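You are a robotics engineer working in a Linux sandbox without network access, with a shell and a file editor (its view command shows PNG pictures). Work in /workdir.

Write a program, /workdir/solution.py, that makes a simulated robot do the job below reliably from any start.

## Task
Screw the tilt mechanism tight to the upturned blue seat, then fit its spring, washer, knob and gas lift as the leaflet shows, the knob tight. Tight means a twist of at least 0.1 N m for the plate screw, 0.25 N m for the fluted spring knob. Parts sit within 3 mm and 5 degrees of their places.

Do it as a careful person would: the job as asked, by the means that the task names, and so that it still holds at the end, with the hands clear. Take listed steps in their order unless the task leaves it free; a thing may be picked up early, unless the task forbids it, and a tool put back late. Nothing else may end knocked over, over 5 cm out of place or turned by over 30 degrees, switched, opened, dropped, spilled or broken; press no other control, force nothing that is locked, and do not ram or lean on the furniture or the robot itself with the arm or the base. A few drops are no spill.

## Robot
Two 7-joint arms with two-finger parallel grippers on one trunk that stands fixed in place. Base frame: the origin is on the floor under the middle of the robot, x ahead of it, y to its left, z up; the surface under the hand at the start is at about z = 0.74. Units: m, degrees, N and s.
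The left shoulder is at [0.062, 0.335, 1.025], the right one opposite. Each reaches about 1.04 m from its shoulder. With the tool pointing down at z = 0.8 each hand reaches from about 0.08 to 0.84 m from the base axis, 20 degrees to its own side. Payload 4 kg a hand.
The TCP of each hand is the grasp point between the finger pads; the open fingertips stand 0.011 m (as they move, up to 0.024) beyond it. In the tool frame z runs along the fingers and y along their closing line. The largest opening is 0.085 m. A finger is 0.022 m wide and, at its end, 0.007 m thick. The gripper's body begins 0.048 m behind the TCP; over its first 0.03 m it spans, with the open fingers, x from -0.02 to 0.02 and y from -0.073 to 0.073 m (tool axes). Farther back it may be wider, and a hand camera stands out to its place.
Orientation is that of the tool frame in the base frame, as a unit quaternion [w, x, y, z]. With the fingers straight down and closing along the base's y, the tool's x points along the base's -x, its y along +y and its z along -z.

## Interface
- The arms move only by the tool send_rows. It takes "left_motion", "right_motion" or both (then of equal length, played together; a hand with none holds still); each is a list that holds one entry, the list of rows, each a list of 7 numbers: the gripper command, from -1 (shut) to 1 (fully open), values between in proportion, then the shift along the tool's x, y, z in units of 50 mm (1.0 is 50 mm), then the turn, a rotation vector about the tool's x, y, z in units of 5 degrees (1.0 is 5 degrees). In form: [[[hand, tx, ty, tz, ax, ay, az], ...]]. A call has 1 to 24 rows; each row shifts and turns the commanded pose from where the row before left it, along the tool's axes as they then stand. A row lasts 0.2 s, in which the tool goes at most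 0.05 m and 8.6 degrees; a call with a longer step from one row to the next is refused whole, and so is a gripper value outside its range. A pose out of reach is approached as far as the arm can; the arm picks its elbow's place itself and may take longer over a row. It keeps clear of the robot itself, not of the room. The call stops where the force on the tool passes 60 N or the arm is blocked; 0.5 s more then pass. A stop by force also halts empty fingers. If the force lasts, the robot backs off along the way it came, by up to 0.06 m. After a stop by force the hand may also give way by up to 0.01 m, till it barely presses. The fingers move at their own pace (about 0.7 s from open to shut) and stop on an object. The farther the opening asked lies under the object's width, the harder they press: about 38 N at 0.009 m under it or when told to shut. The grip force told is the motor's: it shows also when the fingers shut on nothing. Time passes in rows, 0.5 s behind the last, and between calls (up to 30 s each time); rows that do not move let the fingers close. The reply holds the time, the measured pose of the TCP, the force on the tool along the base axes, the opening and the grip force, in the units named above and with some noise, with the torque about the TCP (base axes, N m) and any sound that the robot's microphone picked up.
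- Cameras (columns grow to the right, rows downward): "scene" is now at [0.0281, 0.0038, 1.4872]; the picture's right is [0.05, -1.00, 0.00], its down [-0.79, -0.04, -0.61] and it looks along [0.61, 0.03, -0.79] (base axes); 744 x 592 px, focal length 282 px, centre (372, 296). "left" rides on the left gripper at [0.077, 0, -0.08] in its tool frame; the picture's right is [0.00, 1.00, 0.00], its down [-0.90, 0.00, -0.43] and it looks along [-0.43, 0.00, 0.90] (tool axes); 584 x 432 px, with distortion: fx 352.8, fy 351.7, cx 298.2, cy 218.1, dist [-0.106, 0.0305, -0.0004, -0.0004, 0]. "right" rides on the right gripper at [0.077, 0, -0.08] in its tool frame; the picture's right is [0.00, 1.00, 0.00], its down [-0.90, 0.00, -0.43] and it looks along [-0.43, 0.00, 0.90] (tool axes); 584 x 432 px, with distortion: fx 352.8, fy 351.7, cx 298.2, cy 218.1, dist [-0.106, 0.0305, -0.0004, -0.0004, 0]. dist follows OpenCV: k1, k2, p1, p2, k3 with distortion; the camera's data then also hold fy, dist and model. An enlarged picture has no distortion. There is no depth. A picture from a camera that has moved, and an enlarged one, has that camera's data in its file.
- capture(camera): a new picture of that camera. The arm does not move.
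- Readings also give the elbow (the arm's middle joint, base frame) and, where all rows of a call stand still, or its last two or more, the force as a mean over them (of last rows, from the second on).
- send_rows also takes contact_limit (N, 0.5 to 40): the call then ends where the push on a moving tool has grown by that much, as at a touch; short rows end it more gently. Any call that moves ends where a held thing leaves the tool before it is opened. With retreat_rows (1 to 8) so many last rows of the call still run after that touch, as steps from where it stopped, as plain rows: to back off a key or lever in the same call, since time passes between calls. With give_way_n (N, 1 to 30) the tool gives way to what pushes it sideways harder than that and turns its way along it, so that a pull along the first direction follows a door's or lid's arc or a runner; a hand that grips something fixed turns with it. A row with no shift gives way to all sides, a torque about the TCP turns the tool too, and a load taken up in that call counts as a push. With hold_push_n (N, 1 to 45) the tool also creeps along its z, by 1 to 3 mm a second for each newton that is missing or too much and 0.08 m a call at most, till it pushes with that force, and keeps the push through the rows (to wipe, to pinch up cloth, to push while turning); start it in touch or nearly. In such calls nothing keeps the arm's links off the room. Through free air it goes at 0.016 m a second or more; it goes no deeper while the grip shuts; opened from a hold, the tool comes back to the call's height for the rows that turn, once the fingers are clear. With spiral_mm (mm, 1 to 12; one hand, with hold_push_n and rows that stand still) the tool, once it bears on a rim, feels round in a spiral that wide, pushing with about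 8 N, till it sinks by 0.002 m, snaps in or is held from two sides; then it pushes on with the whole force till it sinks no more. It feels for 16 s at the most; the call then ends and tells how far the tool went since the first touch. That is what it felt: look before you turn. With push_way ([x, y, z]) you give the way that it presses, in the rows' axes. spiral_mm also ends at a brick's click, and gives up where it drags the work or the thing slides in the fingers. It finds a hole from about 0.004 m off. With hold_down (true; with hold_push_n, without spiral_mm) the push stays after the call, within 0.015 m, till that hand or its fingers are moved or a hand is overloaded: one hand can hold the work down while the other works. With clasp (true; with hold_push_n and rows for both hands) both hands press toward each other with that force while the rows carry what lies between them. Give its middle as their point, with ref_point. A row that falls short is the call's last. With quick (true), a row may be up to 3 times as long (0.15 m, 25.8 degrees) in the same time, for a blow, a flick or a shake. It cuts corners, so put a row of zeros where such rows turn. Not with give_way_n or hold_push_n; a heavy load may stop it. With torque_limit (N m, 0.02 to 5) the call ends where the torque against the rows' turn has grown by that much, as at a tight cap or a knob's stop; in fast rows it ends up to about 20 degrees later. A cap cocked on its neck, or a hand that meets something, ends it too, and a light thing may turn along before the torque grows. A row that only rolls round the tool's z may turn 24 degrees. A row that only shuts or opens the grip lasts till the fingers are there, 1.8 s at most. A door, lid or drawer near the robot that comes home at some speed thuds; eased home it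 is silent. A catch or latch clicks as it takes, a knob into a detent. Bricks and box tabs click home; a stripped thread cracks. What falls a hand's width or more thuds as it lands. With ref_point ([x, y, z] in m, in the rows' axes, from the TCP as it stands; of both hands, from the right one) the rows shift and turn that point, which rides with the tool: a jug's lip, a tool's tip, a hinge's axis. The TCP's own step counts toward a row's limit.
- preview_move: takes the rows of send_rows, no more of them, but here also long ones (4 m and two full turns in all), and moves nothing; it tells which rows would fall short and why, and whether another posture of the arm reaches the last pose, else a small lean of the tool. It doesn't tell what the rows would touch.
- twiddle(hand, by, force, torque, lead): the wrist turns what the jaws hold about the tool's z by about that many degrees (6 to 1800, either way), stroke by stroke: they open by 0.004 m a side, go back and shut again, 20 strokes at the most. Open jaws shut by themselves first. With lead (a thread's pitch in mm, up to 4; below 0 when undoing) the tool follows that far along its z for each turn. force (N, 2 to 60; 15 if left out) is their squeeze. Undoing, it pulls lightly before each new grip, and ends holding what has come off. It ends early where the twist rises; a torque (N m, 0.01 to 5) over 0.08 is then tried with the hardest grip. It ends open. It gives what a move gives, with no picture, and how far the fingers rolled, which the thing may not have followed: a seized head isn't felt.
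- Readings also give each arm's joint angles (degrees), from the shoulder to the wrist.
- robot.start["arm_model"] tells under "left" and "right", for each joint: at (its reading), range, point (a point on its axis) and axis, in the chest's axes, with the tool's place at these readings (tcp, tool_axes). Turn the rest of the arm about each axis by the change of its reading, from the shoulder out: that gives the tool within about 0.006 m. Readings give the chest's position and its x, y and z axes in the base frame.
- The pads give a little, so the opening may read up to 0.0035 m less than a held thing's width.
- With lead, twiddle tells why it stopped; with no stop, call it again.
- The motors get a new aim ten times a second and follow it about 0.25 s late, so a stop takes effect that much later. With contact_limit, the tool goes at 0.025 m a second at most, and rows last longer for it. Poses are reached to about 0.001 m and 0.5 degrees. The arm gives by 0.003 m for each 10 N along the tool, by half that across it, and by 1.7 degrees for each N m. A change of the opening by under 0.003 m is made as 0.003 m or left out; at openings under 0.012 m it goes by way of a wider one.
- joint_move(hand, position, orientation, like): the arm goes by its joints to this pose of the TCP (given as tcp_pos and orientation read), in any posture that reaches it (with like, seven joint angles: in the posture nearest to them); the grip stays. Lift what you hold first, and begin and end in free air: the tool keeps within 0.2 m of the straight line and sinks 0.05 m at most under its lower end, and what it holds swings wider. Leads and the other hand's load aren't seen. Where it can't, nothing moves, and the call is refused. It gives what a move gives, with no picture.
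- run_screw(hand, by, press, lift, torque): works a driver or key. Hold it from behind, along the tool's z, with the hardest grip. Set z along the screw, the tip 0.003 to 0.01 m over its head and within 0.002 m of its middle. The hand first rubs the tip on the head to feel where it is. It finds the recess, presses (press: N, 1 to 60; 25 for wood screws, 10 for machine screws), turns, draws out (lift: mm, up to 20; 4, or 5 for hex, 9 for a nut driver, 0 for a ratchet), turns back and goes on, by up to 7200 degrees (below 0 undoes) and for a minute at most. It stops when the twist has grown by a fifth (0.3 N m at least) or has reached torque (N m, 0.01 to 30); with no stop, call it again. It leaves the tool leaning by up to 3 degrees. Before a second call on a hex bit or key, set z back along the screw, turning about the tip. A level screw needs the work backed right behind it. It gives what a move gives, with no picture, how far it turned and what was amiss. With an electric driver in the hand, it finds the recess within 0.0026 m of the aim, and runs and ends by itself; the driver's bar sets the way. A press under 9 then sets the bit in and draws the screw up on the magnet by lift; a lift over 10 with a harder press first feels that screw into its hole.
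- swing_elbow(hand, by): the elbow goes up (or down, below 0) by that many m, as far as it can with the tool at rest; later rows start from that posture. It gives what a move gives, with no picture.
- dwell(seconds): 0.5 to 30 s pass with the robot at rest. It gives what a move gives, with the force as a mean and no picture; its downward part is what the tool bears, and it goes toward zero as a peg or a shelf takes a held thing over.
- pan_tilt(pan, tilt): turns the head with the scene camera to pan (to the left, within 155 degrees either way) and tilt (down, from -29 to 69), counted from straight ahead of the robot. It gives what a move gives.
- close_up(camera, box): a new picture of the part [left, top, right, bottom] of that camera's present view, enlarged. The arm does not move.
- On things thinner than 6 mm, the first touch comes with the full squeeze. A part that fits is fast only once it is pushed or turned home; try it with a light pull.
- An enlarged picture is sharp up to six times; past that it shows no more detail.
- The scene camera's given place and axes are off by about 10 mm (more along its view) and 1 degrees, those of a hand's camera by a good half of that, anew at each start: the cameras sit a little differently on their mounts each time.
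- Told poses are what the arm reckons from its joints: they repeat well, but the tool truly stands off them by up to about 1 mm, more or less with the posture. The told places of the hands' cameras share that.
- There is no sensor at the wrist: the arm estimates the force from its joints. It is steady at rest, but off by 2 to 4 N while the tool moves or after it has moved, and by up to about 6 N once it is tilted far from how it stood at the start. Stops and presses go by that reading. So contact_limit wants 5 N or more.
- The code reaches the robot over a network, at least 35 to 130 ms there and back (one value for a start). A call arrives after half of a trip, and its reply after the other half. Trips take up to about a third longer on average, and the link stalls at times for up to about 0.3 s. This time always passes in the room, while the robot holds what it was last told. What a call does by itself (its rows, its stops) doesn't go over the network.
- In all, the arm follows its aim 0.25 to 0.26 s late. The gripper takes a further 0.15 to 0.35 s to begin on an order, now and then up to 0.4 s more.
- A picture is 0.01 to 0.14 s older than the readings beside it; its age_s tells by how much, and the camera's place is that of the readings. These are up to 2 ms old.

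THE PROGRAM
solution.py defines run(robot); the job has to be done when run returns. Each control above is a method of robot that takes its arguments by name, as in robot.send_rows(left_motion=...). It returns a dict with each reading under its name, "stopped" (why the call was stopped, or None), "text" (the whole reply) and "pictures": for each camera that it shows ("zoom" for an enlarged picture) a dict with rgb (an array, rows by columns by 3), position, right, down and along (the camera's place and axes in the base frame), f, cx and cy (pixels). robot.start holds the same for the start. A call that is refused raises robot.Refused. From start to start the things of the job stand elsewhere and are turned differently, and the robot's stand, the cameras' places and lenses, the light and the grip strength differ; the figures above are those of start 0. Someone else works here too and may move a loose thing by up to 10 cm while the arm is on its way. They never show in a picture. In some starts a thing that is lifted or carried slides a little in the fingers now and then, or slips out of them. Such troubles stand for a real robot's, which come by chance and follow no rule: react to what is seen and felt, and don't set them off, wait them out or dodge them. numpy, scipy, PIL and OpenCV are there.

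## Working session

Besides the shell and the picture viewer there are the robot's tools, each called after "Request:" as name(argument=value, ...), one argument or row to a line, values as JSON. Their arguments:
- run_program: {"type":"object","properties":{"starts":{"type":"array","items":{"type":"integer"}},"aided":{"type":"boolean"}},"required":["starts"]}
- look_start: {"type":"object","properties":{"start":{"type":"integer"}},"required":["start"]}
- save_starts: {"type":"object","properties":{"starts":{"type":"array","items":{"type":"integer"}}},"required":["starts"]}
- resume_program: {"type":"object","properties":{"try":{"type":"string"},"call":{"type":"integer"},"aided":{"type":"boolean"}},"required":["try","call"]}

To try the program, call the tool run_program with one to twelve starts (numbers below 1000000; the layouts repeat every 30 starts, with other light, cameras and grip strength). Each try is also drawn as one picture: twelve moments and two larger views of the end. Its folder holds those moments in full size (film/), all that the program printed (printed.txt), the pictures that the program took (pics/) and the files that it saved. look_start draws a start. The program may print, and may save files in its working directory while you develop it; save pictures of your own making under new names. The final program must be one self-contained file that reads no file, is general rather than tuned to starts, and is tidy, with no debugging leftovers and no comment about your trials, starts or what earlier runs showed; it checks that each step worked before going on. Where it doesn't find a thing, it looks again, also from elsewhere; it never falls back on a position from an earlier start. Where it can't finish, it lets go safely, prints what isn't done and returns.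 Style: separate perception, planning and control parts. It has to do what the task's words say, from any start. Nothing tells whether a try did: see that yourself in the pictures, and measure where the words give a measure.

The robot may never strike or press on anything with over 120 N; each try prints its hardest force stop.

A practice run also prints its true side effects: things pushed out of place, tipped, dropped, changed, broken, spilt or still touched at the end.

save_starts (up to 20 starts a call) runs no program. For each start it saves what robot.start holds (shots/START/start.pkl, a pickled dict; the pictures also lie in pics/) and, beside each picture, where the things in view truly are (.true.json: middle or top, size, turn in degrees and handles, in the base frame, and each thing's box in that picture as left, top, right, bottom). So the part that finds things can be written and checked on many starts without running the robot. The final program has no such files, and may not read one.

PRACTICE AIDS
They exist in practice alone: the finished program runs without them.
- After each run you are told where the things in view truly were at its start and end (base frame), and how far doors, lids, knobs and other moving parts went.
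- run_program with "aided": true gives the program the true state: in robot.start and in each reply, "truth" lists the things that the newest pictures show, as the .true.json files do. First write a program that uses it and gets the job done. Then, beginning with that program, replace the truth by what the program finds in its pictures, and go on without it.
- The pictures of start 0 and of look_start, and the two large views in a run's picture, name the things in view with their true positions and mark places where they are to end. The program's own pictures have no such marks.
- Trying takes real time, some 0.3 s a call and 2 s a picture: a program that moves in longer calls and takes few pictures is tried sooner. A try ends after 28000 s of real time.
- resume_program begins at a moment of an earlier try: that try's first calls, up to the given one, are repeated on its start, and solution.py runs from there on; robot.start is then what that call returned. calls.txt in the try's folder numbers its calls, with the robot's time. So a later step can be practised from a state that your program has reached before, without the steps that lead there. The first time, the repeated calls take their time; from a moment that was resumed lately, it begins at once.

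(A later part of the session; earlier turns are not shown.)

```bash
cd /workdir; cat src/f_job.py
```

```text
# ======================================================================================
# The job
# ======================================================================================

BOARD_TOP, SEAT_TOP = TABLE + 0.009, TABLE + 0.055
# The scores by colour that call for a closer look at once, and for want of anything better.
LIKELY, POSSIBLE = {SCREW: 0.7, SPRING: 0.7, WASHER: 0.6, KNOB: 0.7}, 0.35
# For each kind, the least evidence of edges that convinces.
CONVINCING = {SCREW: 0.25, SPRING: 0.45, WASHER: 0.55, KNOB: 0.45}
# Heights in the mechanism's frame at which the feet of the parts come to rest on the stud.
ON_STUD = {SPRING: 0.028, WASHER: 0.0695, KNOB: 0.0835}
SCREW_LOOSE, SCREW_TIGHT, KNOB_TIGHT, LIFT_HOME = -0.012, -0.017, 0.076, 0.028
# A fit that breaks down on a bad picture is a mishap like any other.
MISHAPS = (Failure, ArithmeticError, LookupError, ValueError)


class Job:
    """The steps of the leaflet, each of which checks its own result."""

    def __init__(self, robot):
        self.link, self.world = Link(robot), World()
        self.workers = {side: Worker(Arm(self.link, side, robot.start["arm_model"][side]), self.world)
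                        for side in ("left", "right")}
        self.reaches = {side: worker.reach for side, worker in self.workers.items()}
        self.seat = self.mechanism = self.board = self.driver = self.lift = None
        self.tray = self.bare_seat = None
        self.screws, self.driven, self.tight, self.last_seen = {}, set(), set(), {}

    def use(self, side):
        """That arm's worker, with the other arm out of the way."""
        for other, worker in self.workers.items():
            if other != side:
                worker.park()
        return self.workers[side]

    def nearest(self, point):
        def effort(worker):
            return norm(point - worker.arm.kinematics.shoulder) + 0.1 * worker.parked + worker.holding
        return self.use(min(self.workers.values(), key=effort).arm.side)

    def try_survey(self, point, *arguments, **options):
        """Views of a point by the nearer arm; none if it cannot look there."""
        worker = self.nearest(point)
        try:
            return worker.survey(point, *arguments, **options)
        except Failure:
            return []

    def insist(self, step, *arguments, times=5):
        """Does a step, and does it again after each mishap."""
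        for left in reversed(range(times)):
            try:
                return step(*arguments)
            except MISHAPS as failure:
                print(f"Mishap: {failure}.")
                if self.mechanism and self.mechanism.fitted:
                    self.mechanism.sure = False
                for worker in self.workers.values():
                    worker.recover()
                if not left:
                    raise

    # ---- Getting to know the table ----

    def get_ready(self):
        for worker in self.workers.values():
            calibrated = worker.arm.calibrate()
            worker.arm.jaws(WIDEST)
            worker.park()
            if not (calibrated or worker.arm.calibrate()):
                raise Failure(f"the {worker.arm.side} camera does not show the fingers")

    def look_round(self):
        view = self.link.overview(np.array(lattice((0.42, 0.95), (-0.6, 0.68), (TABLE, 1.0))))
        self.world.things.clear()

        def spot(kind, centre, half_y, yaws=(0,)):
            places = grid(centre, 0.24, half_y, 0.006)
            pose, score = likely_poses([view], kind, places, [turn(UP, yaw) for yaw in yaws])[0]
            if score < 0.35:
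                raise Failure(f"the {kind.name} is not to be seen")
            return self.world.add(kind, pose)

        self.seat = spot(SEAT, np.array([0.68, 0.05, SEAT_TOP]), 0.4)
        left, right = (level(self.seat.pose.p + side * 0.4 * Y, BOARD_TOP) for side in (1, -1))
        self.mechanism = spot(MECHANISM, left, 0.24, range(-30, 31, 10))
        self.lift = spot(GAS_LIFT, left, 0.24)
        self.board = spot(PARTS_BOARD, right, 0.24, (-8, 0, 8))
        self.driver = spot(DRIVER, right - 0.003 * UP, 0.24)

    def locate(self, side, thing, distance, yaw, outline=None, **options):
        """Finds one of the large things from above or in front, and again if it was far off."""
        kind, worker = thing.kind, self.use(side)
        for half, enough in ((0.07, 0.56), (0.07, 0.52), (0.13, 0.48), (0.07, 0.42)):
            views = worker.survey(thing.middle, distance, [(0.05, 0.02), (-0.05, 0.02)], [()],
                                  subject=thing, **options)
            pose, merit = find_level(views, kind, thing.pose, half, yaw, outline)
            if merit > 0.42:
                shift, thing.pose = norm(pose.p - thing.pose.p), pose
                if shift < 0.05 and merit > enough:
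                    thing.sure = True
                    return
            else:
                distance += 0.04
        raise Failure(f"the {kind.name} was not found")

    def locate_standing(self, side, thing):
        self.locate(side, thing, 0.28, 10 * (thing.kind is not GAS_LIFT),
                    above(thing.kind, HOLDERS[thing.kind] + 0.002), pitches=(40, 30, 20))
        if thing.pose.p[2] < SEAT_TOP:
            thing.home = thing.pose
            self.world.surround(thing)

    def map_table(self):
        rough = self.seat.pose.p
        self.locate("left", self.seat, 0.35, 10)
        for thing in self.world.things[1:]:
            thing.pose = thing.pose.shifted(self.seat.pose.p - rough)
        self.locate_standing("left", self.lift)
        self.locate("left", self.mechanism, 0.33, 20)
        self.locate_standing("right", self.driver)
        self.locate("right", self.board, 0.3, 15)
        self.world.surround(self.seat)
        self.world.surround(self.mechanism)
        self.tray = self.mechanism.pose

    # ---- The small parts ----

    def loose(self, kind):
        return [thing for thing in self.world.all(kind) if not thing.fitted]

    def examine(self, kind, point, way=1):
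        """Looks closely for a small thing near a point and notes it in the world."""
        offsets = way * (0.04 + kind.radius) * np.array([[1, -0.2], [0, 1], [-1, -0.2]])
        for share in (1.0, 0.6, 0.3):
            views = self.try_survey(point, 0.13 + 2.5 * kind.radius, share * offsets,
                                    [(point, kind.radius + 0.018)])
            if views:
                break
        else:
            return
        views = [view.without(self.world.screens(decoys=False)) for view in views]
        find = functools.partial(find_round, views, kind, ground=self.world.ground,
                                 holes=self.board.pose(RACK_HOLES) if kind is SCREW else ())
        pose, merit = find(point)
        if np.abs(pose(kind.middle) - point).max() > 0.006:
            pose, merit = max((pose, merit), find(pose(kind.middle)), key=lambda result: result[1])
        known = [norm(pose(kind.middle) - thing.middle) for thing in self.world.all(kind)]
        if merit > CONVINCING[kind] and min(known, default=1.0) > 0.005:
            self.world.add(kind, pose).sure = True

    def scan(self, stand, kinds):
        """What may be small things round a place: (score, kind, middle) for each."""
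        stand = level(stand, min(self.world.ground(stand), SEAT_TOP))
        tiles = [(stand + offset, 0.056) for offset in lattice((-0.045, 0.045), (-0.06, 0.06), [0])]
        views = self.try_survey(stand + 0.02 * UP, 0.23, [(0, 0.015)], tiles)
        if not views:
            return []
        views = [view.without(self.world.screens()) for view in views]
        places = grid(stand, 0.09, 0.12, 0.003)
        places[..., 2] = self.world.ground(places)
        return [(score, kind, pose(kind.middle)) for kind in kinds for pose, score in likely_poses(
            views, kind, places - (kind is SCREW) * 0.007 * UP, [np.eye(3)], 3 * LOOSE_PARTS[kind])]

    def search(self, wanted, near, farthest):
        """Scans the table outward from a point till all that is wanted has been found."""
        stands = grid(near, 0.42, 1.1, 0.14).reshape(-1, 3)
        local = self.seat.pose.inverse()(stands)
        stands = stands[(np.abs(local[:, 0] + 0.04) < 0.2) & (np.abs(local[:, 1] + 0.05) < 0.6)]
        sightings, tried = [], {kind: [] for kind in wanted}

        def missing():
            return [kind for kind, count in wanted.items() if len(self.loose(kind)) < count]

        def follow_up(thoroughly):
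            for score, kind, point in sorted(sightings, key=lambda s: (-s[1].radius, -s[0])):
                others = joined(*(t.shape for t in self.world.things if t.kind in LOOSE_PARTS))
                if (score > (POSSIBLE if thoroughly else LIKELY[kind])
                        and kind in missing() and distance(others, point) > 0.004
                        and all(norm(point - other) > 0.008 for other in tried[kind])):
                    tried[kind].append(point)
                    self.examine(kind, point)

        for stand in sorted(stands[norm(stands - near) < farthest], key=lambda s: norm(s - near)):
            if missing():
                sightings += self.scan(stand, missing())
                follow_up(False)
        follow_up(True)

    def at_hand(self, kind):
        """The loose things of a kind, looked for anew where they may have moved."""
        for thing in self.loose(kind):
            if not thing.sure:
                self.world.things.remove(thing)
                self.last_seen[kind], before = thing.middle, self.loose(kind)
                self.examine(kind, level(thing.middle, self.world.ground(thing.middle) + kind.width / 2),
                             (-1) ** len(thing.failed))
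                if self.loose(kind) == before:
                    self.search({kind: len(before) + 1}, self.last_seen[kind], 0.22)
                for found in self.loose(kind)[len(before):]:
                    found.failed, found.moves = thing.failed, thing.moves
        if not self.loose(kind):
            self.search({kind: 1}, self.last_seen.get(kind, self.board.pose.p), 1.2)
        if not self.loose(kind):
            raise Failure(f"no {kind.name} was found")
        return self.loose(kind)

    def pick(self, plan):
        """Takes a small thing as planned, after a last look whether it is still there."""
        worker, thing = self.use(plan.side), plan.thing
        worker.spread(max(plan.grip.opening, 0.04))
        worker.travel(plan.take.shifted(0.035 * UP), [plan.take])
        view = worker.arm.look(thing.middle, thing.kind.radius + 0.015)
        pose, merit = find_near([view], thing.kind.outline, thing.pose, [3, 3, 0.5], 0.8)
        if None not in thing.failed and (merit < 0.2 or norm(pose.p - thing.pose.p) > 3.5 * MM):
            thing.sure = False
            thing.failed.append(None)
            raise Failure(f"the {thing.kind.name} is not where it was")
        worker.take(thing, plan.grip, plan.take)
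        worker.arm.shift(0.02 * UP, pace=0.25)
        return worker

    def fetch(self, kind, goal, rise):
        """Has one of the arms hold a thing ready for the goal; returns its worker and its plan."""
        for _ in range(8):
            things = self.at_hand(kind) if kind in LOOSE_PARTS else [self.find_fallen(kind)]
            in_the_way = [thing for thing in things if norm(thing.middle - goal.p) < 0.035]
            plan, final = plan_fitting(self.reaches, self.world, in_the_way or things, goal, rise)
            if plan is None:
                for thing in things:
                    thing.sure = False
                    thing.failed.append(None)
                raise Failure(f"no way was found to take the {kind.name}")
            worker = self.pick(plan)
            if final:
                return worker, plan
            worker.set_down(plan.leave)
            plan.thing.failed.clear()
            plan.thing.moves += 1
        raise Failure(f"the {kind.name} does not come to lie well")

    def fit_into(self, worker, tool, mouth, radius, find, depth, enough):
        """Brings the load's foot into, or over, something of the mechanism whose mouth is given."""
        tool = self.mechanism.pose.inverse() @ tool
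        for hops in (worker.HOPS[:1], worker.HOPS[:7], worker.HOPS[:7], worker.HOPS):
            self.track()
            self.use(worker.arm.side)
            mechanism = self.mechanism.pose
            hover = (mechanism @ tool).shifted((mouth[2] + 0.014 - (tool @ worker.held).p[2]) * UP)
            views = worker.glimpse(mechanism(mouth), radius, hover, [mechanism @ tool])
            pose, merit = find(views, mechanism)
            if merit > 0.45:
                self.note_shift(pose.p - mechanism.p)
            elif len(hops) == 1:
                self.mechanism.sure = False
                continue
            target = (pose if merit > 0.35 else mechanism)(mouth)
            worker.check_load()
            goal = worker.tool_for(target - enough * UP)
            if worker.slid or room(worker.obstacles, laden_cloud(worker.grip.width), goal) < 0:
                raise Failure(f"the {worker.load.kind.name} has turned in the fingers")
            worker.travel(worker.tool_for(target + 0.012 * UP), [goal])
            if worker.insert(target, worker.clear_depth(target, enough + 1.5 * MM, depth), enough, hops):
                return
            self.mechanism.sure &= len(hops) == 1
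        raise Failure(f"the {worker.load.kind.name} does not go in")

    # ---- The mechanism ----

    def over_holes(self, thing):
        """Views from straight over the two near holes of the seat or the mechanism."""
        worker = self.use("right" if self.workers["left"].load is self.lift else "left")
        return [view.without(joined(*(grown(screw.shape, 4 * MM) for screw in self.screws.values())))
                for hole in thing.pose(HOLES[2:])
                for view in worker.survey(hole, 0.17, [(0, 0)], [(hole, 0.03)], (-25, -35, -15), thing)]

    def measure(self, thing, *outlines):
        """Measures the seat or the mechanism closely; returns the views."""
        views = self.over_holes(thing)
        pose, merit = find_flat(views, thing.pose, *outlines)
        thing.sure = merit > 0.4
        if not thing.sure:
            raise Failure(f"the {thing.kind.name} is not where it was")
        thing.pose = pose
        return views

    def note_shift(self, offset):
        """Takes note that some part of the work was seen off its place."""
        if norm(offset[:2]) > 3.5 * MM:
            self.world.shift_work(Pose(level(offset, 0)))
            self.mechanism.sure = False

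    def track(self):
        """Measures the work anew if it may have slid; only two screws tie the mechanism to the seat."""
        mechanism = self.mechanism
        if mechanism.sure:
            return
        pose, merit = find_flat(self.over_holes(mechanism), mechanism.pose, plate_edges)
        if merit < 0.55:
            views = self.nearest(mechanism.middle).survey(
< truncated lines 303-327 >
...UP, pace=0.15, within=5 * MM)
            worker.set_down(goal @ worker.held.inverse(), HOLES)
        mechanism.pose = Pose(level(mechanism.pose.p, goal.p[2]), turn(UP, mechanism.pose.yaw))

    def seat_under(self, views):
        """Finds the seat with the mechanism on it; tells whether that could be done."""
        pose = self.bare_seat and find_weave(*self.bare_seat, views, self.mechanism.pose)
        self.seat.pose, self.seat.sure = pose or self.seat.pose, bool(pose)
        return self.seat.sure

    def mount_mechanism(self):
        """Sets the mechanism on the seat, again and again till its holes lie over the seat's."""
        mechanism, seat, aim = self.mechanism, self.seat, Pose()
        if not mechanism.sure:
            mechanism.pose = Pose(level(mechanism.pose.p, max(BOARD_TOP, height_at(
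                seat.shape, mechanism.pose.p))), turn(UP, mechanism.pose.yaw))
            self.locate("left", mechanism, 0.33, 40)
        for tolerance in (0.8, 0.8, 0.9, 1.0, 1.0, 1.1, 1.2, 1.3, 1.3):
            on_seat = mechanism.pose.p[2] > SEAT_TOP - 0.01
            if not on_seat:
                if not seat.sure:
                    self.locate("left", seat, 0.35, 10)
                self.bare_seat = self.measure(seat, insert_edges), seat.pose
            views = self.measure(mechanism, plate_edges, all_hole_edges)
            if on_seat and not self.seat_under(views):
                self.carry_mechanism(seat.pose if self.screws else self.tray)
                continue
            miss = seat.pose.inverse() @ mechanism.pose
            worst = norm(miss(HOLES) - HOLES).max()
            if worst < tolerance * MM:
                mechanism.fitted = seat.fitted = True
                return
            if worst < 3 * MM:
                aim = aim @ Pose().toward(miss.inverse(), 0.5)
            self.carry_mechanism(seat.pose @ aim)
        raise Failure("the mechanism's holes do not meet the seat's")

    # ---- The tall things: the driver and the gas lift ----

    def find_fallen(self, kind):
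        """Looks from high up round the place where a tall thing was lost, and then closely."""
        thing, tried = self.world.all(kind)[0], []
        near = thing.lost_at if thing.pose is thing.home else thing.middle
        thing.pose = thing.home
        rotations = [lying(BODY, way).R for way in range(0, 180, 12)]
        for aside in (0, 0.25, -0.25, 0.5, -0.5):
            stand = np.array([self.seat.pose.p[0], np.clip(near[1] + aside, -0.55, 0.65), SEAT_TOP])
            views = [view.without(self.mechanism.shape)
                     for view in self.try_survey(stand, 0.38, [(0.05, 0.06), (-0.05, -0.04)], [()])]
            places = grid(stand, 0.22, 0.24, 0.008)
            places[..., 2] = self.world.ground(places) + kind.width / 2
            for rough, score in likely_poses(views, kind, places, rotations, 4, 6) if views else []:
                if score < POSSIBLE or any(norm(rough.p - other) < 0.02 for other in tried):
                    continue
                tried.append(rough.p)
                views = self.try_survey(rough.p, 0.3, [(0.07, 0.0), (0, 0.06), (-0.07, 0.0)], [()],
                                        subject=self.mechanism)
                pose, merit = find_lying(views, kind, rough.p, bearing(rough.axis)) if views else (None, 0)
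                if merit > 0.48:
                    thing.pose = pose
                    return thing
        raise Failure(f"the fallen {kind.name} was not found")

    def stand_up(self, side, thing):
        """Has a tall thing that has slid in the fingers, or out of them, stand in its holder again."""
        if thing.lost_at is not None and thing.kind in HOLDERS:
            try:
                self.locate_standing(side, thing)
            except Failure:
                thing.kind, thing.pose = FALLEN[thing.kind], thing.home
        if thing.kind not in HOLDERS:
            worker, plan = self.fetch(thing.kind, thing.home, 0.085)
            thing.kind = next(kind for kind in FALLEN if FALLEN[kind] is thing.kind)
            thing.home = Pose(thing.home.p, (plan.leave @ plan.grip.tool.inverse()).R)
        thing.lost_at = None
        for worker in self.workers.values():
            if worker.slid:
                self.use(worker.arm.side).put_back()

    def take_standing(self, side, thing, turns=(0,)):
        """Has an arm hold the driver or the gas lift, drawn out of its holder from the side."""
        worker, grip = self.use(side), STANDING_GRIPS[thing.kind]
        worker.check_hold()
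        if worker.holding:
            return worker
        self.locate_standing(side, thing)
        poses = [thing.pose @ Pose(R=turn(UP, a)) for a in turns]
        tool = plan_turn(worker.reach, self.world.obstacles(thing), grip, poses, 0.08)
        worker.spread(grip.opening)
        worker.travel(tool.shifted(-0.07 * unit(level(tool.axis, 0))), [tool, tool.shifted(0.1 * UP)])
        outline = above(thing.kind, 0.066)
        _, merit = find_near([worker.arm.look()], outline, thing.pose, [5, 5, 0.5], 1.5)
        if merit < 0.42:
            raise Failure(f"the {thing.kind.name} is not where it was")
        worker.take(thing, grip, tool)
        thing.home = Pose(thing.home.p, (tool @ grip.tool.inverse()).R)
        worker.arm.shift(0.08 * UP, pace=0.25, within=5 * MM)
        worker.check_load()
        if worker.slid:
            worker.lower(thing.pose.p[2] - 0.003)
            worker.release()
            thing.pose = tool @ grip.tool.inverse()
            raise Failure(f"the {thing.kind.name} has slid in the fingers")
        return worker

    # ---- The screws ----

    def over_screw(self, index, spread):
        head = self.mechanism.pose(HOLES[index] + 0.008 * UP)
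        return self.nearest(head).survey(head, 0.15, [(spread, 0), (-spread, 0)], [(head, 0.027)],
                                         subject=self.screws[index])

    def screw_height(self, views, index):
        """How high a screw's tip is over the seat (None if unseen) and how far its head is aside."""
        plate, merit = find_hole(views, self.mechanism.pose, HOLES[index], empty=False)
        if merit < 0.35:
            plate = self.mechanism.pose
            self.mechanism.sure &= len(self.screws) == len(HOLES)
        feet = [pose(HOLES[index] + SCREW_LOOSE * UP) for pose in (plate, self.mechanism.pose)]
        pose, merit = find_near(views, head_edges, Pose(feet[0]), [8, 8, 9], 0.9)
        askew = min(norm((pose.p - foot)[:2]) for foot in feet)
        if askew > 2.8 * MM or norm((pose.p - feet[1])[:2]) > 3.5 * MM:
            self.note_shift(plate.p - self.mechanism.pose.p)
        if merit < 0.5 or askew > 6 * MM:
            self.mechanism.sure = False
            return None, askew
        self.screws[index].pose = pose
        return pose.p[2] - plate.p[2], askew

    def screw_stands(self, index):
        """Whether the screw stands on its thread; one that is not in its hole is a loose part again."""
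        screw, unseen = self.screws[index], 0
        for spread in (0.035, 0.025, 0.045, 0.035):
            self.track()
            height, askew = self.screw_height(self.over_screw(index, spread), index)
            screw.fitted = height is not None and height < SCREW_LOOSE + 0.006
            unseen += not screw.fitted
            if unseen == 2:
                break
            if screw.fitted and self.mechanism.sure:
                sunk = index not in self.driven and height < SCREW_LOOSE - 0.003
                if askew < 2.8 * MM and not sunk:
                    break
                foot = self.mechanism.pose(HOLES[index] + (SCREW_TIGHT if sunk else height) * UP)
                self.nearest(foot).reseat(screw, foot, sunk * (SCREW_LOOSE - SCREW_TIGHT + MM))
        if not screw.fitted:
            self.screws.pop(index).sure = False
        return screw.fitted

    def place_screw(self, index):
        if not self.mechanism.fitted:
            self.mount_mechanism()
        self.track()
        if index not in self.screws:
            hole = HOLES[index]
            worker, plan = self.fetch(SCREW, Pose(self.mechanism.pose(hole - 0.006 * UP)), 0.024)
            bore = level(self.mechanism.pose.inverse()(self.seat.pose(hole)), PLATE_THICKNESS)
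            self.fit_into(worker, plan.leave, bore, 0.005, functools.partial(find_hole, hole=hole),
                          0.014, 0.0055)
            worker.release()
            self.screws[index], plan.thing.fitted = plan.thing, True
            plan.thing.pose = Pose(self.mechanism.pose(hole + SCREW_LOOSE * UP))
        if not self.screw_stands(index):
            raise Failure("the screw does not stand in its hole")

    def drive_screw(self, index):
        screw, clicked = self.screws[index], False
        for attempt, hop in enumerate([0 * UP] * 3 + Worker.HOPS[1:7]):
            self.stand_up("right", self.driver)
            if attempt in (2, 5) and not clicked:
                self.return_driver()
            self.track()
            worker = self.take_standing("right", self.driver)
            head = screw.pose(SCREW.length * UP)
            tool = worker.side_for(head, head, 0.008)
            hover = tool.shifted(0.016 * UP)
            height, _ = self.screw_height(worker.glimpse(head, 0.008, hover, [tool]), index)
            if height is None:
                if not self.screw_stands(index):
                    return
                height = screw.pose.p[2] - self.mechanism.pose.p[2]
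                self.use("right").travel(hover, [tool])
            if clicked and height < SCREW_TIGHT + 2.2 * MM:
                return self.tight.add(index)
            worker.check_load()
            if worker.slid:
                continue
            self.driven.add(index)
            clicked = worker.drive(screw.pose(SCREW.length * UP) + 0.7 * hop)
        raise Failure("the driver does not tighten the screw")

    def return_driver(self):
        self.stand_up("right", self.driver)
        if self.workers["right"].holding:
            self.use("right").put_back()

    def fasten_mechanism(self):
        for _ in range(3):
            for index in (3, 0, 1, 2):
                if index not in self.screws:
                    self.insist(self.place_screw, index, times=8)
            for index in (0, 3, 1, 2):
                if index not in self.tight:
                    self.insist(self.drive_screw, index)
            if len(self.tight) == len(HOLES):
                return self.stow_driver()
            self.insist(self.return_driver)
        raise Failure("the screws do not stay in their holes")

    def stow_driver(self):
        """Puts the driver away; the work goes on even if a fallen one cannot be taken up."""
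        try:
            self.insist(self.return_driver, times=4)
        except MISHAPS:
            if self.workers["right"].holding:
                raise
            print("Not done: putting the driver back.")

    # ---- Spring, washer, knob and gas lift ----

    def proud(self, thing, foot):
        """By how much a part on the mechanism is seen to stand higher than it should."""
        kind, goal = thing.kind, Pose(self.mechanism.pose(foot))
        middle = goal(kind.middle)
        views = self.nearest(middle).survey(middle, 0.15 + 1.5 * kind.radius, [(0.05, 0), (-0.05, 0)],
                                            [(middle, kind.radius + 0.02)], (15, 30, 0, 40, -15), thing)
        pose, merit = find_near(views, kind.outline, goal, [7, 7, 12], 1.2)
        thing.sure = merit > 0.35
        thing.pose = pose if thing.sure else goal
        return pose.p[2] - goal.p[2] if thing.sure else np.inf

    def put_on_stud(self, kind):
        self.track()
        foot = level(STUD_TOP, ON_STUD[kind])
        depth = STUD_TOP[2] - foot[2]
        worker, plan = self.fetch(kind, Pose(self.mechanism.pose(foot)), depth + 0.014)
        self.fit_into(worker, plan.leave, STUD_TOP, 0.004, find_stud, depth + 0.004, depth - 0.005)
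        worker.release()
        if self.proud(plan.thing, foot) > 0.004:
            raise Failure(f"the {kind.name} has not gone down the stud")
        plan.thing.fitted = True

    def tighten_knob(self):
        self.track()
        knob = self.world.all(KNOB)[0]
        for _ in range(4):
            side, grip, stroke = plan_stroke(self.reaches, self.world.obstacles(knob), knob.pose.p)
            travel = knob.pose.p[2] - self.mechanism.pose.p[2] - KNOB_TIGHT
            firm = self.use(side).wind(grip, stroke, max(travel, 0))
            if self.proud(knob, level(STUD_TOP, KNOB_TIGHT)) < 2.5 * MM and firm:
                return
        raise Failure("the knob does not come tight")

    def fit_lift(self):
        self.stand_up("left", self.lift)
        self.track()
        worker = self.take_standing("left", self.lift, range(-45, 46, 15))
        foot = level(SOCKET_TOP, LIFT_HOME)
        tool = worker.side_for(self.mechanism.pose(foot), self.mechanism.pose(SOCKET_TOP), 0.016)
        self.fit_into(worker, tool, SOCKET_TOP, 0.016, find_socket, 0.033, 0.022)
        worker.arm.press(25, 2)
        worker.release()
        if self.proud(self.lift, foot) > 0.006:
            if not self.lift.sure:
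                self.lift.lost_at = self.lift.middle
            raise Failure("the gas lift has not gone home")
        self.lift.fitted = True

    def steps(self):
        insist = self.insist
        return [
            ("finding the parts", lambda: [insist(step, times=3) for step in (
                self.get_ready, self.look_round, self.map_table)]),
            ("putting the mechanism on the seat", lambda: insist(self.mount_mechanism)),
            ("finding the small parts", lambda: insist(self.search, LOOSE_PARTS, self.board.pose.p, 0.3)),
            ("screwing the mechanism tight", self.fasten_mechanism),
            ("fitting the spring", lambda: insist(self.put_on_stud, SPRING)),
            ("fitting the washer", lambda: insist(self.put_on_stud, WASHER)),
            ("fitting the knob", lambda: insist(self.put_on_stud, KNOB)),
            ("tightening the knob", lambda: insist(self.tighten_knob, times=3)),
            ("fitting the gas lift", lambda: insist(self.fit_lift))]

    def stand_clear(self):
        for worker in self.workers.values():
            actions = [worker.recover, worker.let_go, worker.park]
            if worker.tall_load:
                actions.insert(1, worker.put_back)
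            for action in actions:
                try:
                    action()
                except MISHAPS as failure:
                    print(f"While drawing back: {failure}.")


def run(robot):
    job = Job(robot)
    steps = job.steps()
    try:
        while steps:
            steps[0][1]()
            print(f"Done: {steps.pop(0)[0]}.")
    except MISHAPS as failure:
        print(f"Gave up: {failure}. Not done: {'; '.join(name for name, _ in steps)}.")
    finally:
        job.stand_clear()
```

```bash
cd /workdir; sed -n 295,332p src/f_job.py; cat src/e_worker.py
```

```text
    def track(self):
        """Measures the work anew if it may have slid; only two screws tie the mechanism to the seat."""
        mechanism = self.mechanism
        if mechanism.sure:
            return
        pose, merit = find_flat(self.over_holes(mechanism), mechanism.pose, plate_edges)
        if merit < 0.55:
            views = self.nearest(mechanism.middle).survey(
                mechanism.middle, 0.33, [(0.05, 0.02), (-0.05, 0.02)], [()], subject=mechanism)
            pose, merit = find_level(views, MECHANISM, mechanism.pose, 0.11, 15, by_colour=False)
        if len(self.screws) < 2 and (merit < 0.42 or norm(pose(HOLES) - mechanism.pose(HOLES)).max() > 0.004):
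            mechanism.fitted = False
            raise Failure("the mechanism has slid")
        if merit < 0.35:
            raise Failure("the seat is not where it was")
        self.world.shift_work(pose @ mechanism.pose.inverse())
        mechanism.sure = True

    def carry_mechanism(self, goal):
        """Lifts the mechanism to the goal, or swings it there round a screw that stands in it."""
        worker, mechanism = self.use("left"), self.mechanism
        grip = min(MECHANISM_GRIPS, key=lambda g: g.cost + worker.reach.strain(self.seat.pose @ g.tool))
        take, leave = mechanism.pose @ grip.tool, goal @ grip.tool
        worker.travel(take.shifted(0.09 * UP), [take, leave.shifted(0.03 * UP), leave])
        _, merit = find_near([worker.arm.look()], MECHANISM.outline, mechanism.pose, [4, 4, 0], 1.2)
        if merit < 0.3:
            mechanism.sure = False
            raise Failure("the tilt mechanism is not where it was")
        worker.take(mechanism, grip, take)
        if self.screws:
            worker.slide(goal, HOLES[min(self.screws)])
        else:
            worker.arm.shift(0.012 * UP, pace=0.15, within=5 * MM)
            worker.set_down(goal @ worker.held.inverse(), HOLES)
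        mechanism.pose = Pose(level(mechanism.pose.p, goal.p[2]), turn(UP, mechanism.pose.yaw))

    def seat_under(self, views):
        """Finds the seat with the mechanism on it; tells whether that could be done."""


class Worker:
    """An arm that knows the world: it travels, looks at things, takes them and puts them down."""

    HOPS = [radius * MM * heading(a) for radius, step in ((0, 360), (1.7, 60), (3.2, 30))
            for a in range(0, 360, step)]

    def __init__(self, arm, world):
        self.arm, self.world = arm, world
        self.reach = Reach(arm.kinematics)
        self.load = self.grip = self.held = self.source = None
        self.parked = False

    @property
    def obstacles(self):
        return self.world.obstacles(self.load)

    @property
    def cloud(self):
        return laden_cloud(self.arm.opening, self.load and self.load.kind, self.held)

    @property
    def tall_load(self):
        return self.holding and self.load.kind in HOLDERS

    @property
    def holding(self):
        return (self.load is not None
                and abs(self.arm.opening - self.grip.width) < 4.2 * MM + 0.08 * self.grip.width)

    @property
    def slid(self):
        """Whether a tall load has to be taken anew, as it does not sit as it should."""
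        return self.tall_load and (self.grip is not STANDING_GRIPS[self.load.kind]
                                   or norm((self.grip.tool @ self.held).p) > 0.015)

    def check_hold(self):
        if self.load and not self.holding:
            raise Failure(f"the {self.load.kind.name} has left the fingers")

    # ---- Travelling ----

    def travel(self, goal, then=()):
        """Goes round all obstacles to the goal, in a posture that suits the poses to follow."""
        self.check_hold()
        self.parked = False
        if self._go(goal, then):
            return
        for height, poses in itertools.product((1.19, 1.11)[not self.tall_load:], (then, then[:1], ())):
            high = self.reach.transit(goal, height)
            for route in routes(self.obstacles, self.cloud, high, goal):
                postures = self.reach.postures_for([high, *route, *poses], self.arm.posture)
                if postures:
                    self._rise(height)
                    if self._swing(high, postures) and self._go(goal, (), strict=False):
                        return
        raise Failure(f"the {self.arm.side} arm finds no way")

    def _go(self, goal, then, strict=True):
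        arm, pace = self.arm, 0.6 if self.load else 0.85
        for route in routes(self.obstacles, self.cloud, arm.pose, goal):
            easy = not strict or self.reach.follows(arm.posture, [arm.pose, *route, *then])
            if easy and arm.can_follow(route) and (not then or arm.can_follow([*route, *then])):
                for leg in (route[:1], route[1:-1], route[-1:]):
                    if any(np.array(arm.pose.gap(leg[-1])) > (MM, 0.5)):
                        arm.move(*leg, pace=pace)
                return True
        return False

    def _rise(self, height):
        pose = self.arm.pose
        goals = [self.reach.transit(pose, height), Pose(level(pose.p, height), pose.R)]
        if not self.tall_load:
            goals.append(self.reach.transit(straightened(pose), height))
        if pose.p[2] > height - 0.02 or any(self._go(goal, (), strict=False) for goal in goals):
            return
        for _ in range(3):
            pose = self.arm.pose
            self.arm.send(self.arm.rows([Pose(level(pose.p, height), pose.R)], 0.5), contact_limit=20)
        if self.arm.pose.p[2] < 1.03:
            raise Failure(f"the {self.arm.side} arm cannot rise")

    def _swing(self, pose, postures):
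        """Takes up one of the postures, in small steps if need be; tells whether it did."""
        if any(self.arm.swing_to(pose, posture) for posture in postures):
            return True
        for posture in postures:
            halts = self.reach.halts(self.arm.posture[0], posture)
            if (self._clear([self.arm.pose, *(halt for halt, _ in halts)], 0.028)
                    and all(self.arm.swing_to(*halt) for halt in halts)):
                return True
        return False

    def _clear(self, poses, gap):
        obstacles, cloud = self.obstacles, self.cloud
        return all(room(obstacles, cloud, pose) > gap for pose in between(poses, 0.01, 8))

    def spread(self, opening):
        """Sets the empty jaws, rising first where they lack the room for it."""
        pose, before = self.arm.pose, self.arm.opening
        if abs(opening - before) < 3 * MM:
            return
        clouds = [laden_cloud(width) for width in np.linspace(before, opening, 5)[1:]]
        for rise in np.arange(0, 0.3, 0.02) if opening > before else [0]:
            if all(room(self.obstacles, cloud, pose.shifted(rise * UP)) > 0.012 for cloud in clouds):
                break
        if rise:
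            self.travel(pose.shifted(rise * UP))
        self.arm.jaws(opening)

    def park(self):
        """Goes out of the other arm's way; a tall load stays upright."""
        if not self.parked:
            side = np.sign(self.arm.kinematics.shoulder[1])
            self.travel(Pose([0.64, 0.52 * side, 1.16], tool_axes(-10 * side, 45)) if self.tall_load
                        else Pose([0.40, 0.47 * side, 1.14], tool_axes(180, -10)))
            self.parked = True

    # ---- Looking ----

    def survey(self, point, distance, offsets, shots, pitches=(-25, -10, -40, 5), subject=None):
        """Views from a few stands round a point; shots lists the (point, half) to take at each."""
        if not self.load:
            self.spread(WIDEST)
        screens, size = self.world.obstacles(self.load, subject), 0.025 if subject else 0.01
        poses = self.reach.stands(self.obstacles, screens, self.cloud, self.arm.mount, point, size,
                                  distance, offsets, pitches)
        self.travel(poses[0], poses[1:])
        return self._shoot(poses, shots)

    def _shoot(self, poses, shots):
        views = []
        for pose in poses:
            if not self._clear([self.arm.pose, pose], 3 * MM):
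                self.travel(pose)
            elif self.arm.pose.gap(pose)[0] > 2 * MM:
                self.arm.move(pose, pace=0.6)
            views += [self.arm.look(*shot) for shot in shots]
        return views

    def _glimpses(self, point, radius, tool):
        carried = joined(*finger_shapes(self.arm.opening), self._burden)
        points = point + np.array(circle(radius, 1.5 * MM, 6))
        return self.reach.glimpses(self.obstacles, self.cloud, self.arm.mount, carried, points, tool)

    @property
    def _burden(self):
        return moved(grown(self.load.kind.shape, MM), self.held)

    def glimpse(self, point, radius, tool, then=()):
        """Two views of a place from near a tool pose, with the fingers and their load left out."""
        poses = self._glimpses(point, radius, tool)
        self.travel([*poses, tool][0], [*poses[1:], tool, *then])
        views = self._shoot(poses, [(point, radius + 0.022)])
        return [view.without(moved(self._burden, pose)) for view, pose in zip(views, poses)]

    def side_for(self, foot, mouth, radius):
        """The tool pose that has the load's foot at a place, from a side that shows the mouth."""
        rise = (mouth[2] + 0.016 - foot[2]) * UP

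        def direct(tool):
            return any(self.reach.follows(self.arm.posture, [self.arm.pose, *route, tool])
                       for route in routes(self.obstacles, self.cloud, self.arm.pose, tool.shifted(rise)))

        return plan_turn(self.reach, self.obstacles, self.grip, turned_round(Pose(foot)), rise[2] + 0.012,
                         [lambda tool: self._glimpses(mouth, radius, tool.shifted(rise)), direct])

    def check_load(self):
        """Looks how the load now sits in the fingers."""
        self.check_hold()
        kind, tool = self.load.kind, self.arm.pose
        pose, pinch = tool @ self.held, tool(self.grip.pinch)
        middle = level([0, 0], min(self.grip.pivot[2], kind.length) / 2)
        view = self.arm.look(pose(middle), middle[2] + kind.width / 2 + 0.008 + 0.04 * self.tall_load)
        guess = pose, pose.inverse()(pinch) if self.tall_load else self.grip.pivot
        pose, merit = find_held(view, kind, *guess)
        if self.tall_load:
            other, other_merit = find_slid(view, kind, *guess)
            if other_merit > merit + 0.1:
                pose, merit = other, other_merit
        if kind is DRIVER and view.shows(pose(-0.003 * UP)):
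            exact, seen = find_bit([view, self.arm.look(pose.p, 0.025)], pose, pose.inverse()(pinch))
            pose = exact if seen > 0.35 else pose
        if merit > 0.2:
            self.held = tool.inverse() @ pose

    # ---- Taking and leaving ----

    def take(self, thing, grip, tool):
        """Closes in from where the hand stands, and grips."""
        arm = self.arm
        thing.sure = False
        thing.failed.append(grip)
        self.grip = grip
        arm.jaws(grip.opening)
        way = tool.p - arm.pose.p
        if norm(way) > 0.03:
            arm.move(tool.shifted(-0.025 * unit(way)), pace=0.4)
        arm.move(tool.shifted(-0.012 * unit(way)), pace=0.3, within=0.5 * MM)
        if arm.feel(tool.p - arm.pose.p, 9, 0.02) and arm.pose.gap(tool)[0] > 3 * MM:
            raise Failure(f"something is in the way of the fingers at the {thing.kind.name}")
        arm.jaws(max(grip.width - 0.014, 0))
        self.load, self.source = thing, arm.pose
        self.held = Pose(arm.pose.inverse()(tool.p) * [1, 0, 1]) @ grip.tool.inverse()
        if not self.holding:
            raise Failure(f"the {thing.kind.name} was missed")

    def tool_for(self, foot):
        """The tool pose near the present one that has the load upright with its foot there."""
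        return Pose(foot, (self.arm.pose @ self.held).levelled().R) @ self.held.inverse()

    @property
    def foot(self):
        return (self.arm.pose @ self.held).p

    def lower(self, z, speed=0.012):
        """Lowers the load's foot to a height, or till it rests; returns the height reached."""
        for limit, share in ((5.0, 1.0), (6.0, 0.5)):
            way = (z - self.foot[2]) * UP
            if way[2] > -MM or not self.arm.feel(way, limit, share * speed):
                break
        self.check_hold()
        return self.foot[2]

    def insert(self, mouth, depth, enough, hops, speed=0.008):
        """Taps for a way in round the mouth; tells whether the foot went in far enough."""
        clear, tapped = mouth[2] + 2.5 * MM, mouth[2] - min(depth, 0.008)
        for hop in hops:
            if self.foot[2] < clear - MM:
                self.arm.shift((clear - self.foot[2]) * UP, pace=0.2)
            self.arm.move(self.tool_for(level(mouth + hop, clear)), pace=0.25, within=0.6 * MM)
            self.arm.feel((tapped - self.foot[2]) * UP, 5.0, 0.004)
            if self.foot[2] > mouth[2] + 1.2 * MM:
                self.arm.feel((tapped - self.foot[2]) * UP, 5.0, 0.004)
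            if self.foot[2] < mouth[2] - 0.005 and self.lower(mouth[2] - depth, speed) < mouth[2] - enough:
                return True
            clear = np.clip(self.foot[2] + 2.0 * MM, clear, mouth[2] + 0.006)
        self.arm.shift((mouth[2] + 0.012 - self.foot[2]) * UP, pace=0.2)
        return False

    def clear_depth(self, mouth, least, most):
        """How deep under the mouth the load's foot may go before the hand meets anything."""
        cloud, tool = laden_cloud(self.grip.opening), self.tool_for(mouth)
        depths = np.arange(least, most + 0.25 * MM, 0.5 * MM)
        blocked = [room(self.obstacles, cloud, tool.shifted(-z * UP)) < 1.6 * MM for z in depths[1:]]
        return depths[(blocked + [True]).index(True)]

    def reseat(self, screw, foot, rise):
        """Centres a screw's head over its foot between the jaws, and draws it up by a rise, if any."""
        grip = Grip([0, 0, 23.9 if rise else 21.6], tool_axes(0, 0), 3.0, 11, play=17)
        poses = [Pose(foot, turn(UP, bearing(screw.pose.p - foot) + a))
                 for a in (90, -90, 65, -65, 115, -115, 0, 180)]
        tool = plan_turn(self.reach, self.world.obstacles(screw), grip, poses, 0.035)
        self.spread(grip.opening)
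        self.travel(tool.shifted(0.03 * UP), [tool])
        self.grip = grip
        self.arm.move(tool.shifted(0.008 * UP), pace=0.3, within=0.5 * MM)
        self.arm.feel(tool.p - self.arm.pose.p, 7, 0.005)
        self.arm.jaws(0 if rise else grip.width + 2.5 * MM)
        if rise:
            self.arm.feel(rise * UP, 7, 0.004)
        self.release()

    def drive(self, head):
        """Presses the driver's bit into a screw's head; tells whether the clutch has clicked."""
        arm = self.arm
        self.travel(self.tool_for(head + 0.012 * UP))
        arm.move(self.tool_for(head + 0.003 * UP), pace=0.25, within=0.5 * MM)
        arm.feel(-0.007 * UP, 5, 0.006)
        heights, clicked = [self.foot[2]], False
        while not clicked and (len(heights) < 4 or heights[-4] - heights[-1] > 0.6 * MM):
            clicked = "click" in arm.press(15, 2)["text"]
            heights.append(self.foot[2])
        eased = arm.pose.turned(turn(UP, 4), self.foot).shifted(0.006 * UP)
        clicked |= "click" in arm.send(arm.rows([eased], 0.2))["text"]
        arm.shift(0.02 * UP, pace=0.2, within=0.012)
        return clicked

    def wind(self, grip, stroke, travel):
        """Turns the knob stroke by stroke, following it down; tells whether it came to a firm stop."""
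        arm, turned, stops = self.arm, 0.0, 0
        self.spread(grip.opening)
        self.travel(stroke[0].shifted(0.04 * UP), stroke)
        self.grip = grip
        while stops < 2 and turned < (travel / KNOB_PITCH + 2) * 360:
            poses = [tool.shifted(-min(turned / 360 * KNOB_PITCH, travel) * UP) for tool in stroke]
            arm.move(poses[0], pace=0.4, within=MM)
            if abs(arm.jaws(grip.width - 0.009) - grip.width) > 0.006:
                break
            stopped = arm.send(arm.rows(poses[1:], 0.15 if stops else 0.7), torque_limit=0.5)["stopped"]
            gained = -twist(poses[0], arm.pose) % 360 if stopped else 30 * (len(poses) - 1)
            turned += gained
            stops = (stops + 1 if gained < 25 else 1) if stopped else 0
            arm.jaws(grip.opening)
            arm.move(*poses[int(gained // 30)::-1], pace=1.0)
        self.release()
        return stops == 2

    def release(self):
        """Opens the jaws and draws the hand off."""
        load, tall = self.load, self.grip in STANDING_GRIPS.values()
        if load:
            load.pose, tall = self.arm.pose @ self.held, load.kind in HOLDERS
            if tall and not self.holding:
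                load.lost_at, load.pose = load.middle, load.home
        self.load = None
        self.arm.jaws(self.grip.opening)
        away = -0.07 * unit(level(self.arm.pose.axis, 0)) + 0.02 * UP if tall else 0.035 * UP
        self.arm.shift(away, pace=0.35, within=5 * MM)

    def set_down(self, tool, marks=None):
        """Carries the load to a tool pose, lowers it till it rests, and lets go.

        With marks, points of the load, it is lifted and lowered till they are in their places.
        """
        goal = tool @ self.held
        self.travel(tool.shifted(0.012 * UP), [tool])
        for rise in [0.012] if marks is None else [0.004] * 8:
            self.arm.move(tool.shifted(rise * UP), pace=0.3, within=0.4 * MM)
            self.lower(goal.p[2] - 0.003, 1.5 * rise)
            if marks is not None:
                misses = ((self.arm.pose @ self.held)(marks) - goal(marks)) * [1, 1, 0]
                if norm(misses).max() < 0.5 * MM:
                    break
                tool = tool.shifted(-0.5 * misses.mean(0))
        self.release()

    def slide(self, goal, pivot):
        """Slides the load to the goal while it turns about one of its points, and lets go."""
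        start = self.arm.pose @ self.held @ Pose(pivot)
        end = Pose(level(goal(pivot), start.p[2]), goal.R)
        tool = start.inverse() @ self.arm.pose
        self.arm.move(*(pose @ tool for pose in list(between([start, end], 0.01, 3))[1:]),
                      pace=0.15, within=0.5 * MM, contact_limit=20)
        self.release()

    def put_back(self):
        """Stands the driver or the gas lift in its holder."""
        thing, depth = self.load, HOLDERS[self.load.kind]
        tool = thing.home @ self.held.inverse()
        self.travel(tool.shifted((depth + 0.021) * UP), [tool])
        self.check_load()
        if not self.insert(thing.home.p + depth * UP, depth + 0.003, depth - 0.009, self.HOPS):
            raise Failure(f"the {thing.kind.name} does not go back into its holder")
        self.release()
        thing.pose = thing.home

    def let_go(self):
        """Lowers whatever is held till it rests, and draws the hand off."""
        if self.holding:
            tool = self.arm.pose
            if self.foot[2] > 0.95:
                over_source = Pose(level(self.source.p, tool.p[2]), tool.R)
                self.arm.send(self.arm.rows([over_source], 0.5), contact_limit=15)
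            self.lower(TABLE, 0.025)
        if self.load or self.grip and room(self.world.obstacles(), self.cloud, self.arm.pose) < 0.01:
            self.release()

    def recover(self):
        """After a mishap: a tall thing stays in the hand, any other goes back where it lay."""
        try:
            if self.holding:
                self.arm.shift(0.02 * UP, pace=0.3, within=5 * MM)
            if self.holding and not self.tall_load:
                self.set_down(self.source)
        except Failure as failure:
            print(f"While drawing back: {failure}.")
        if not self.tall_load:
            self.let_go()
```

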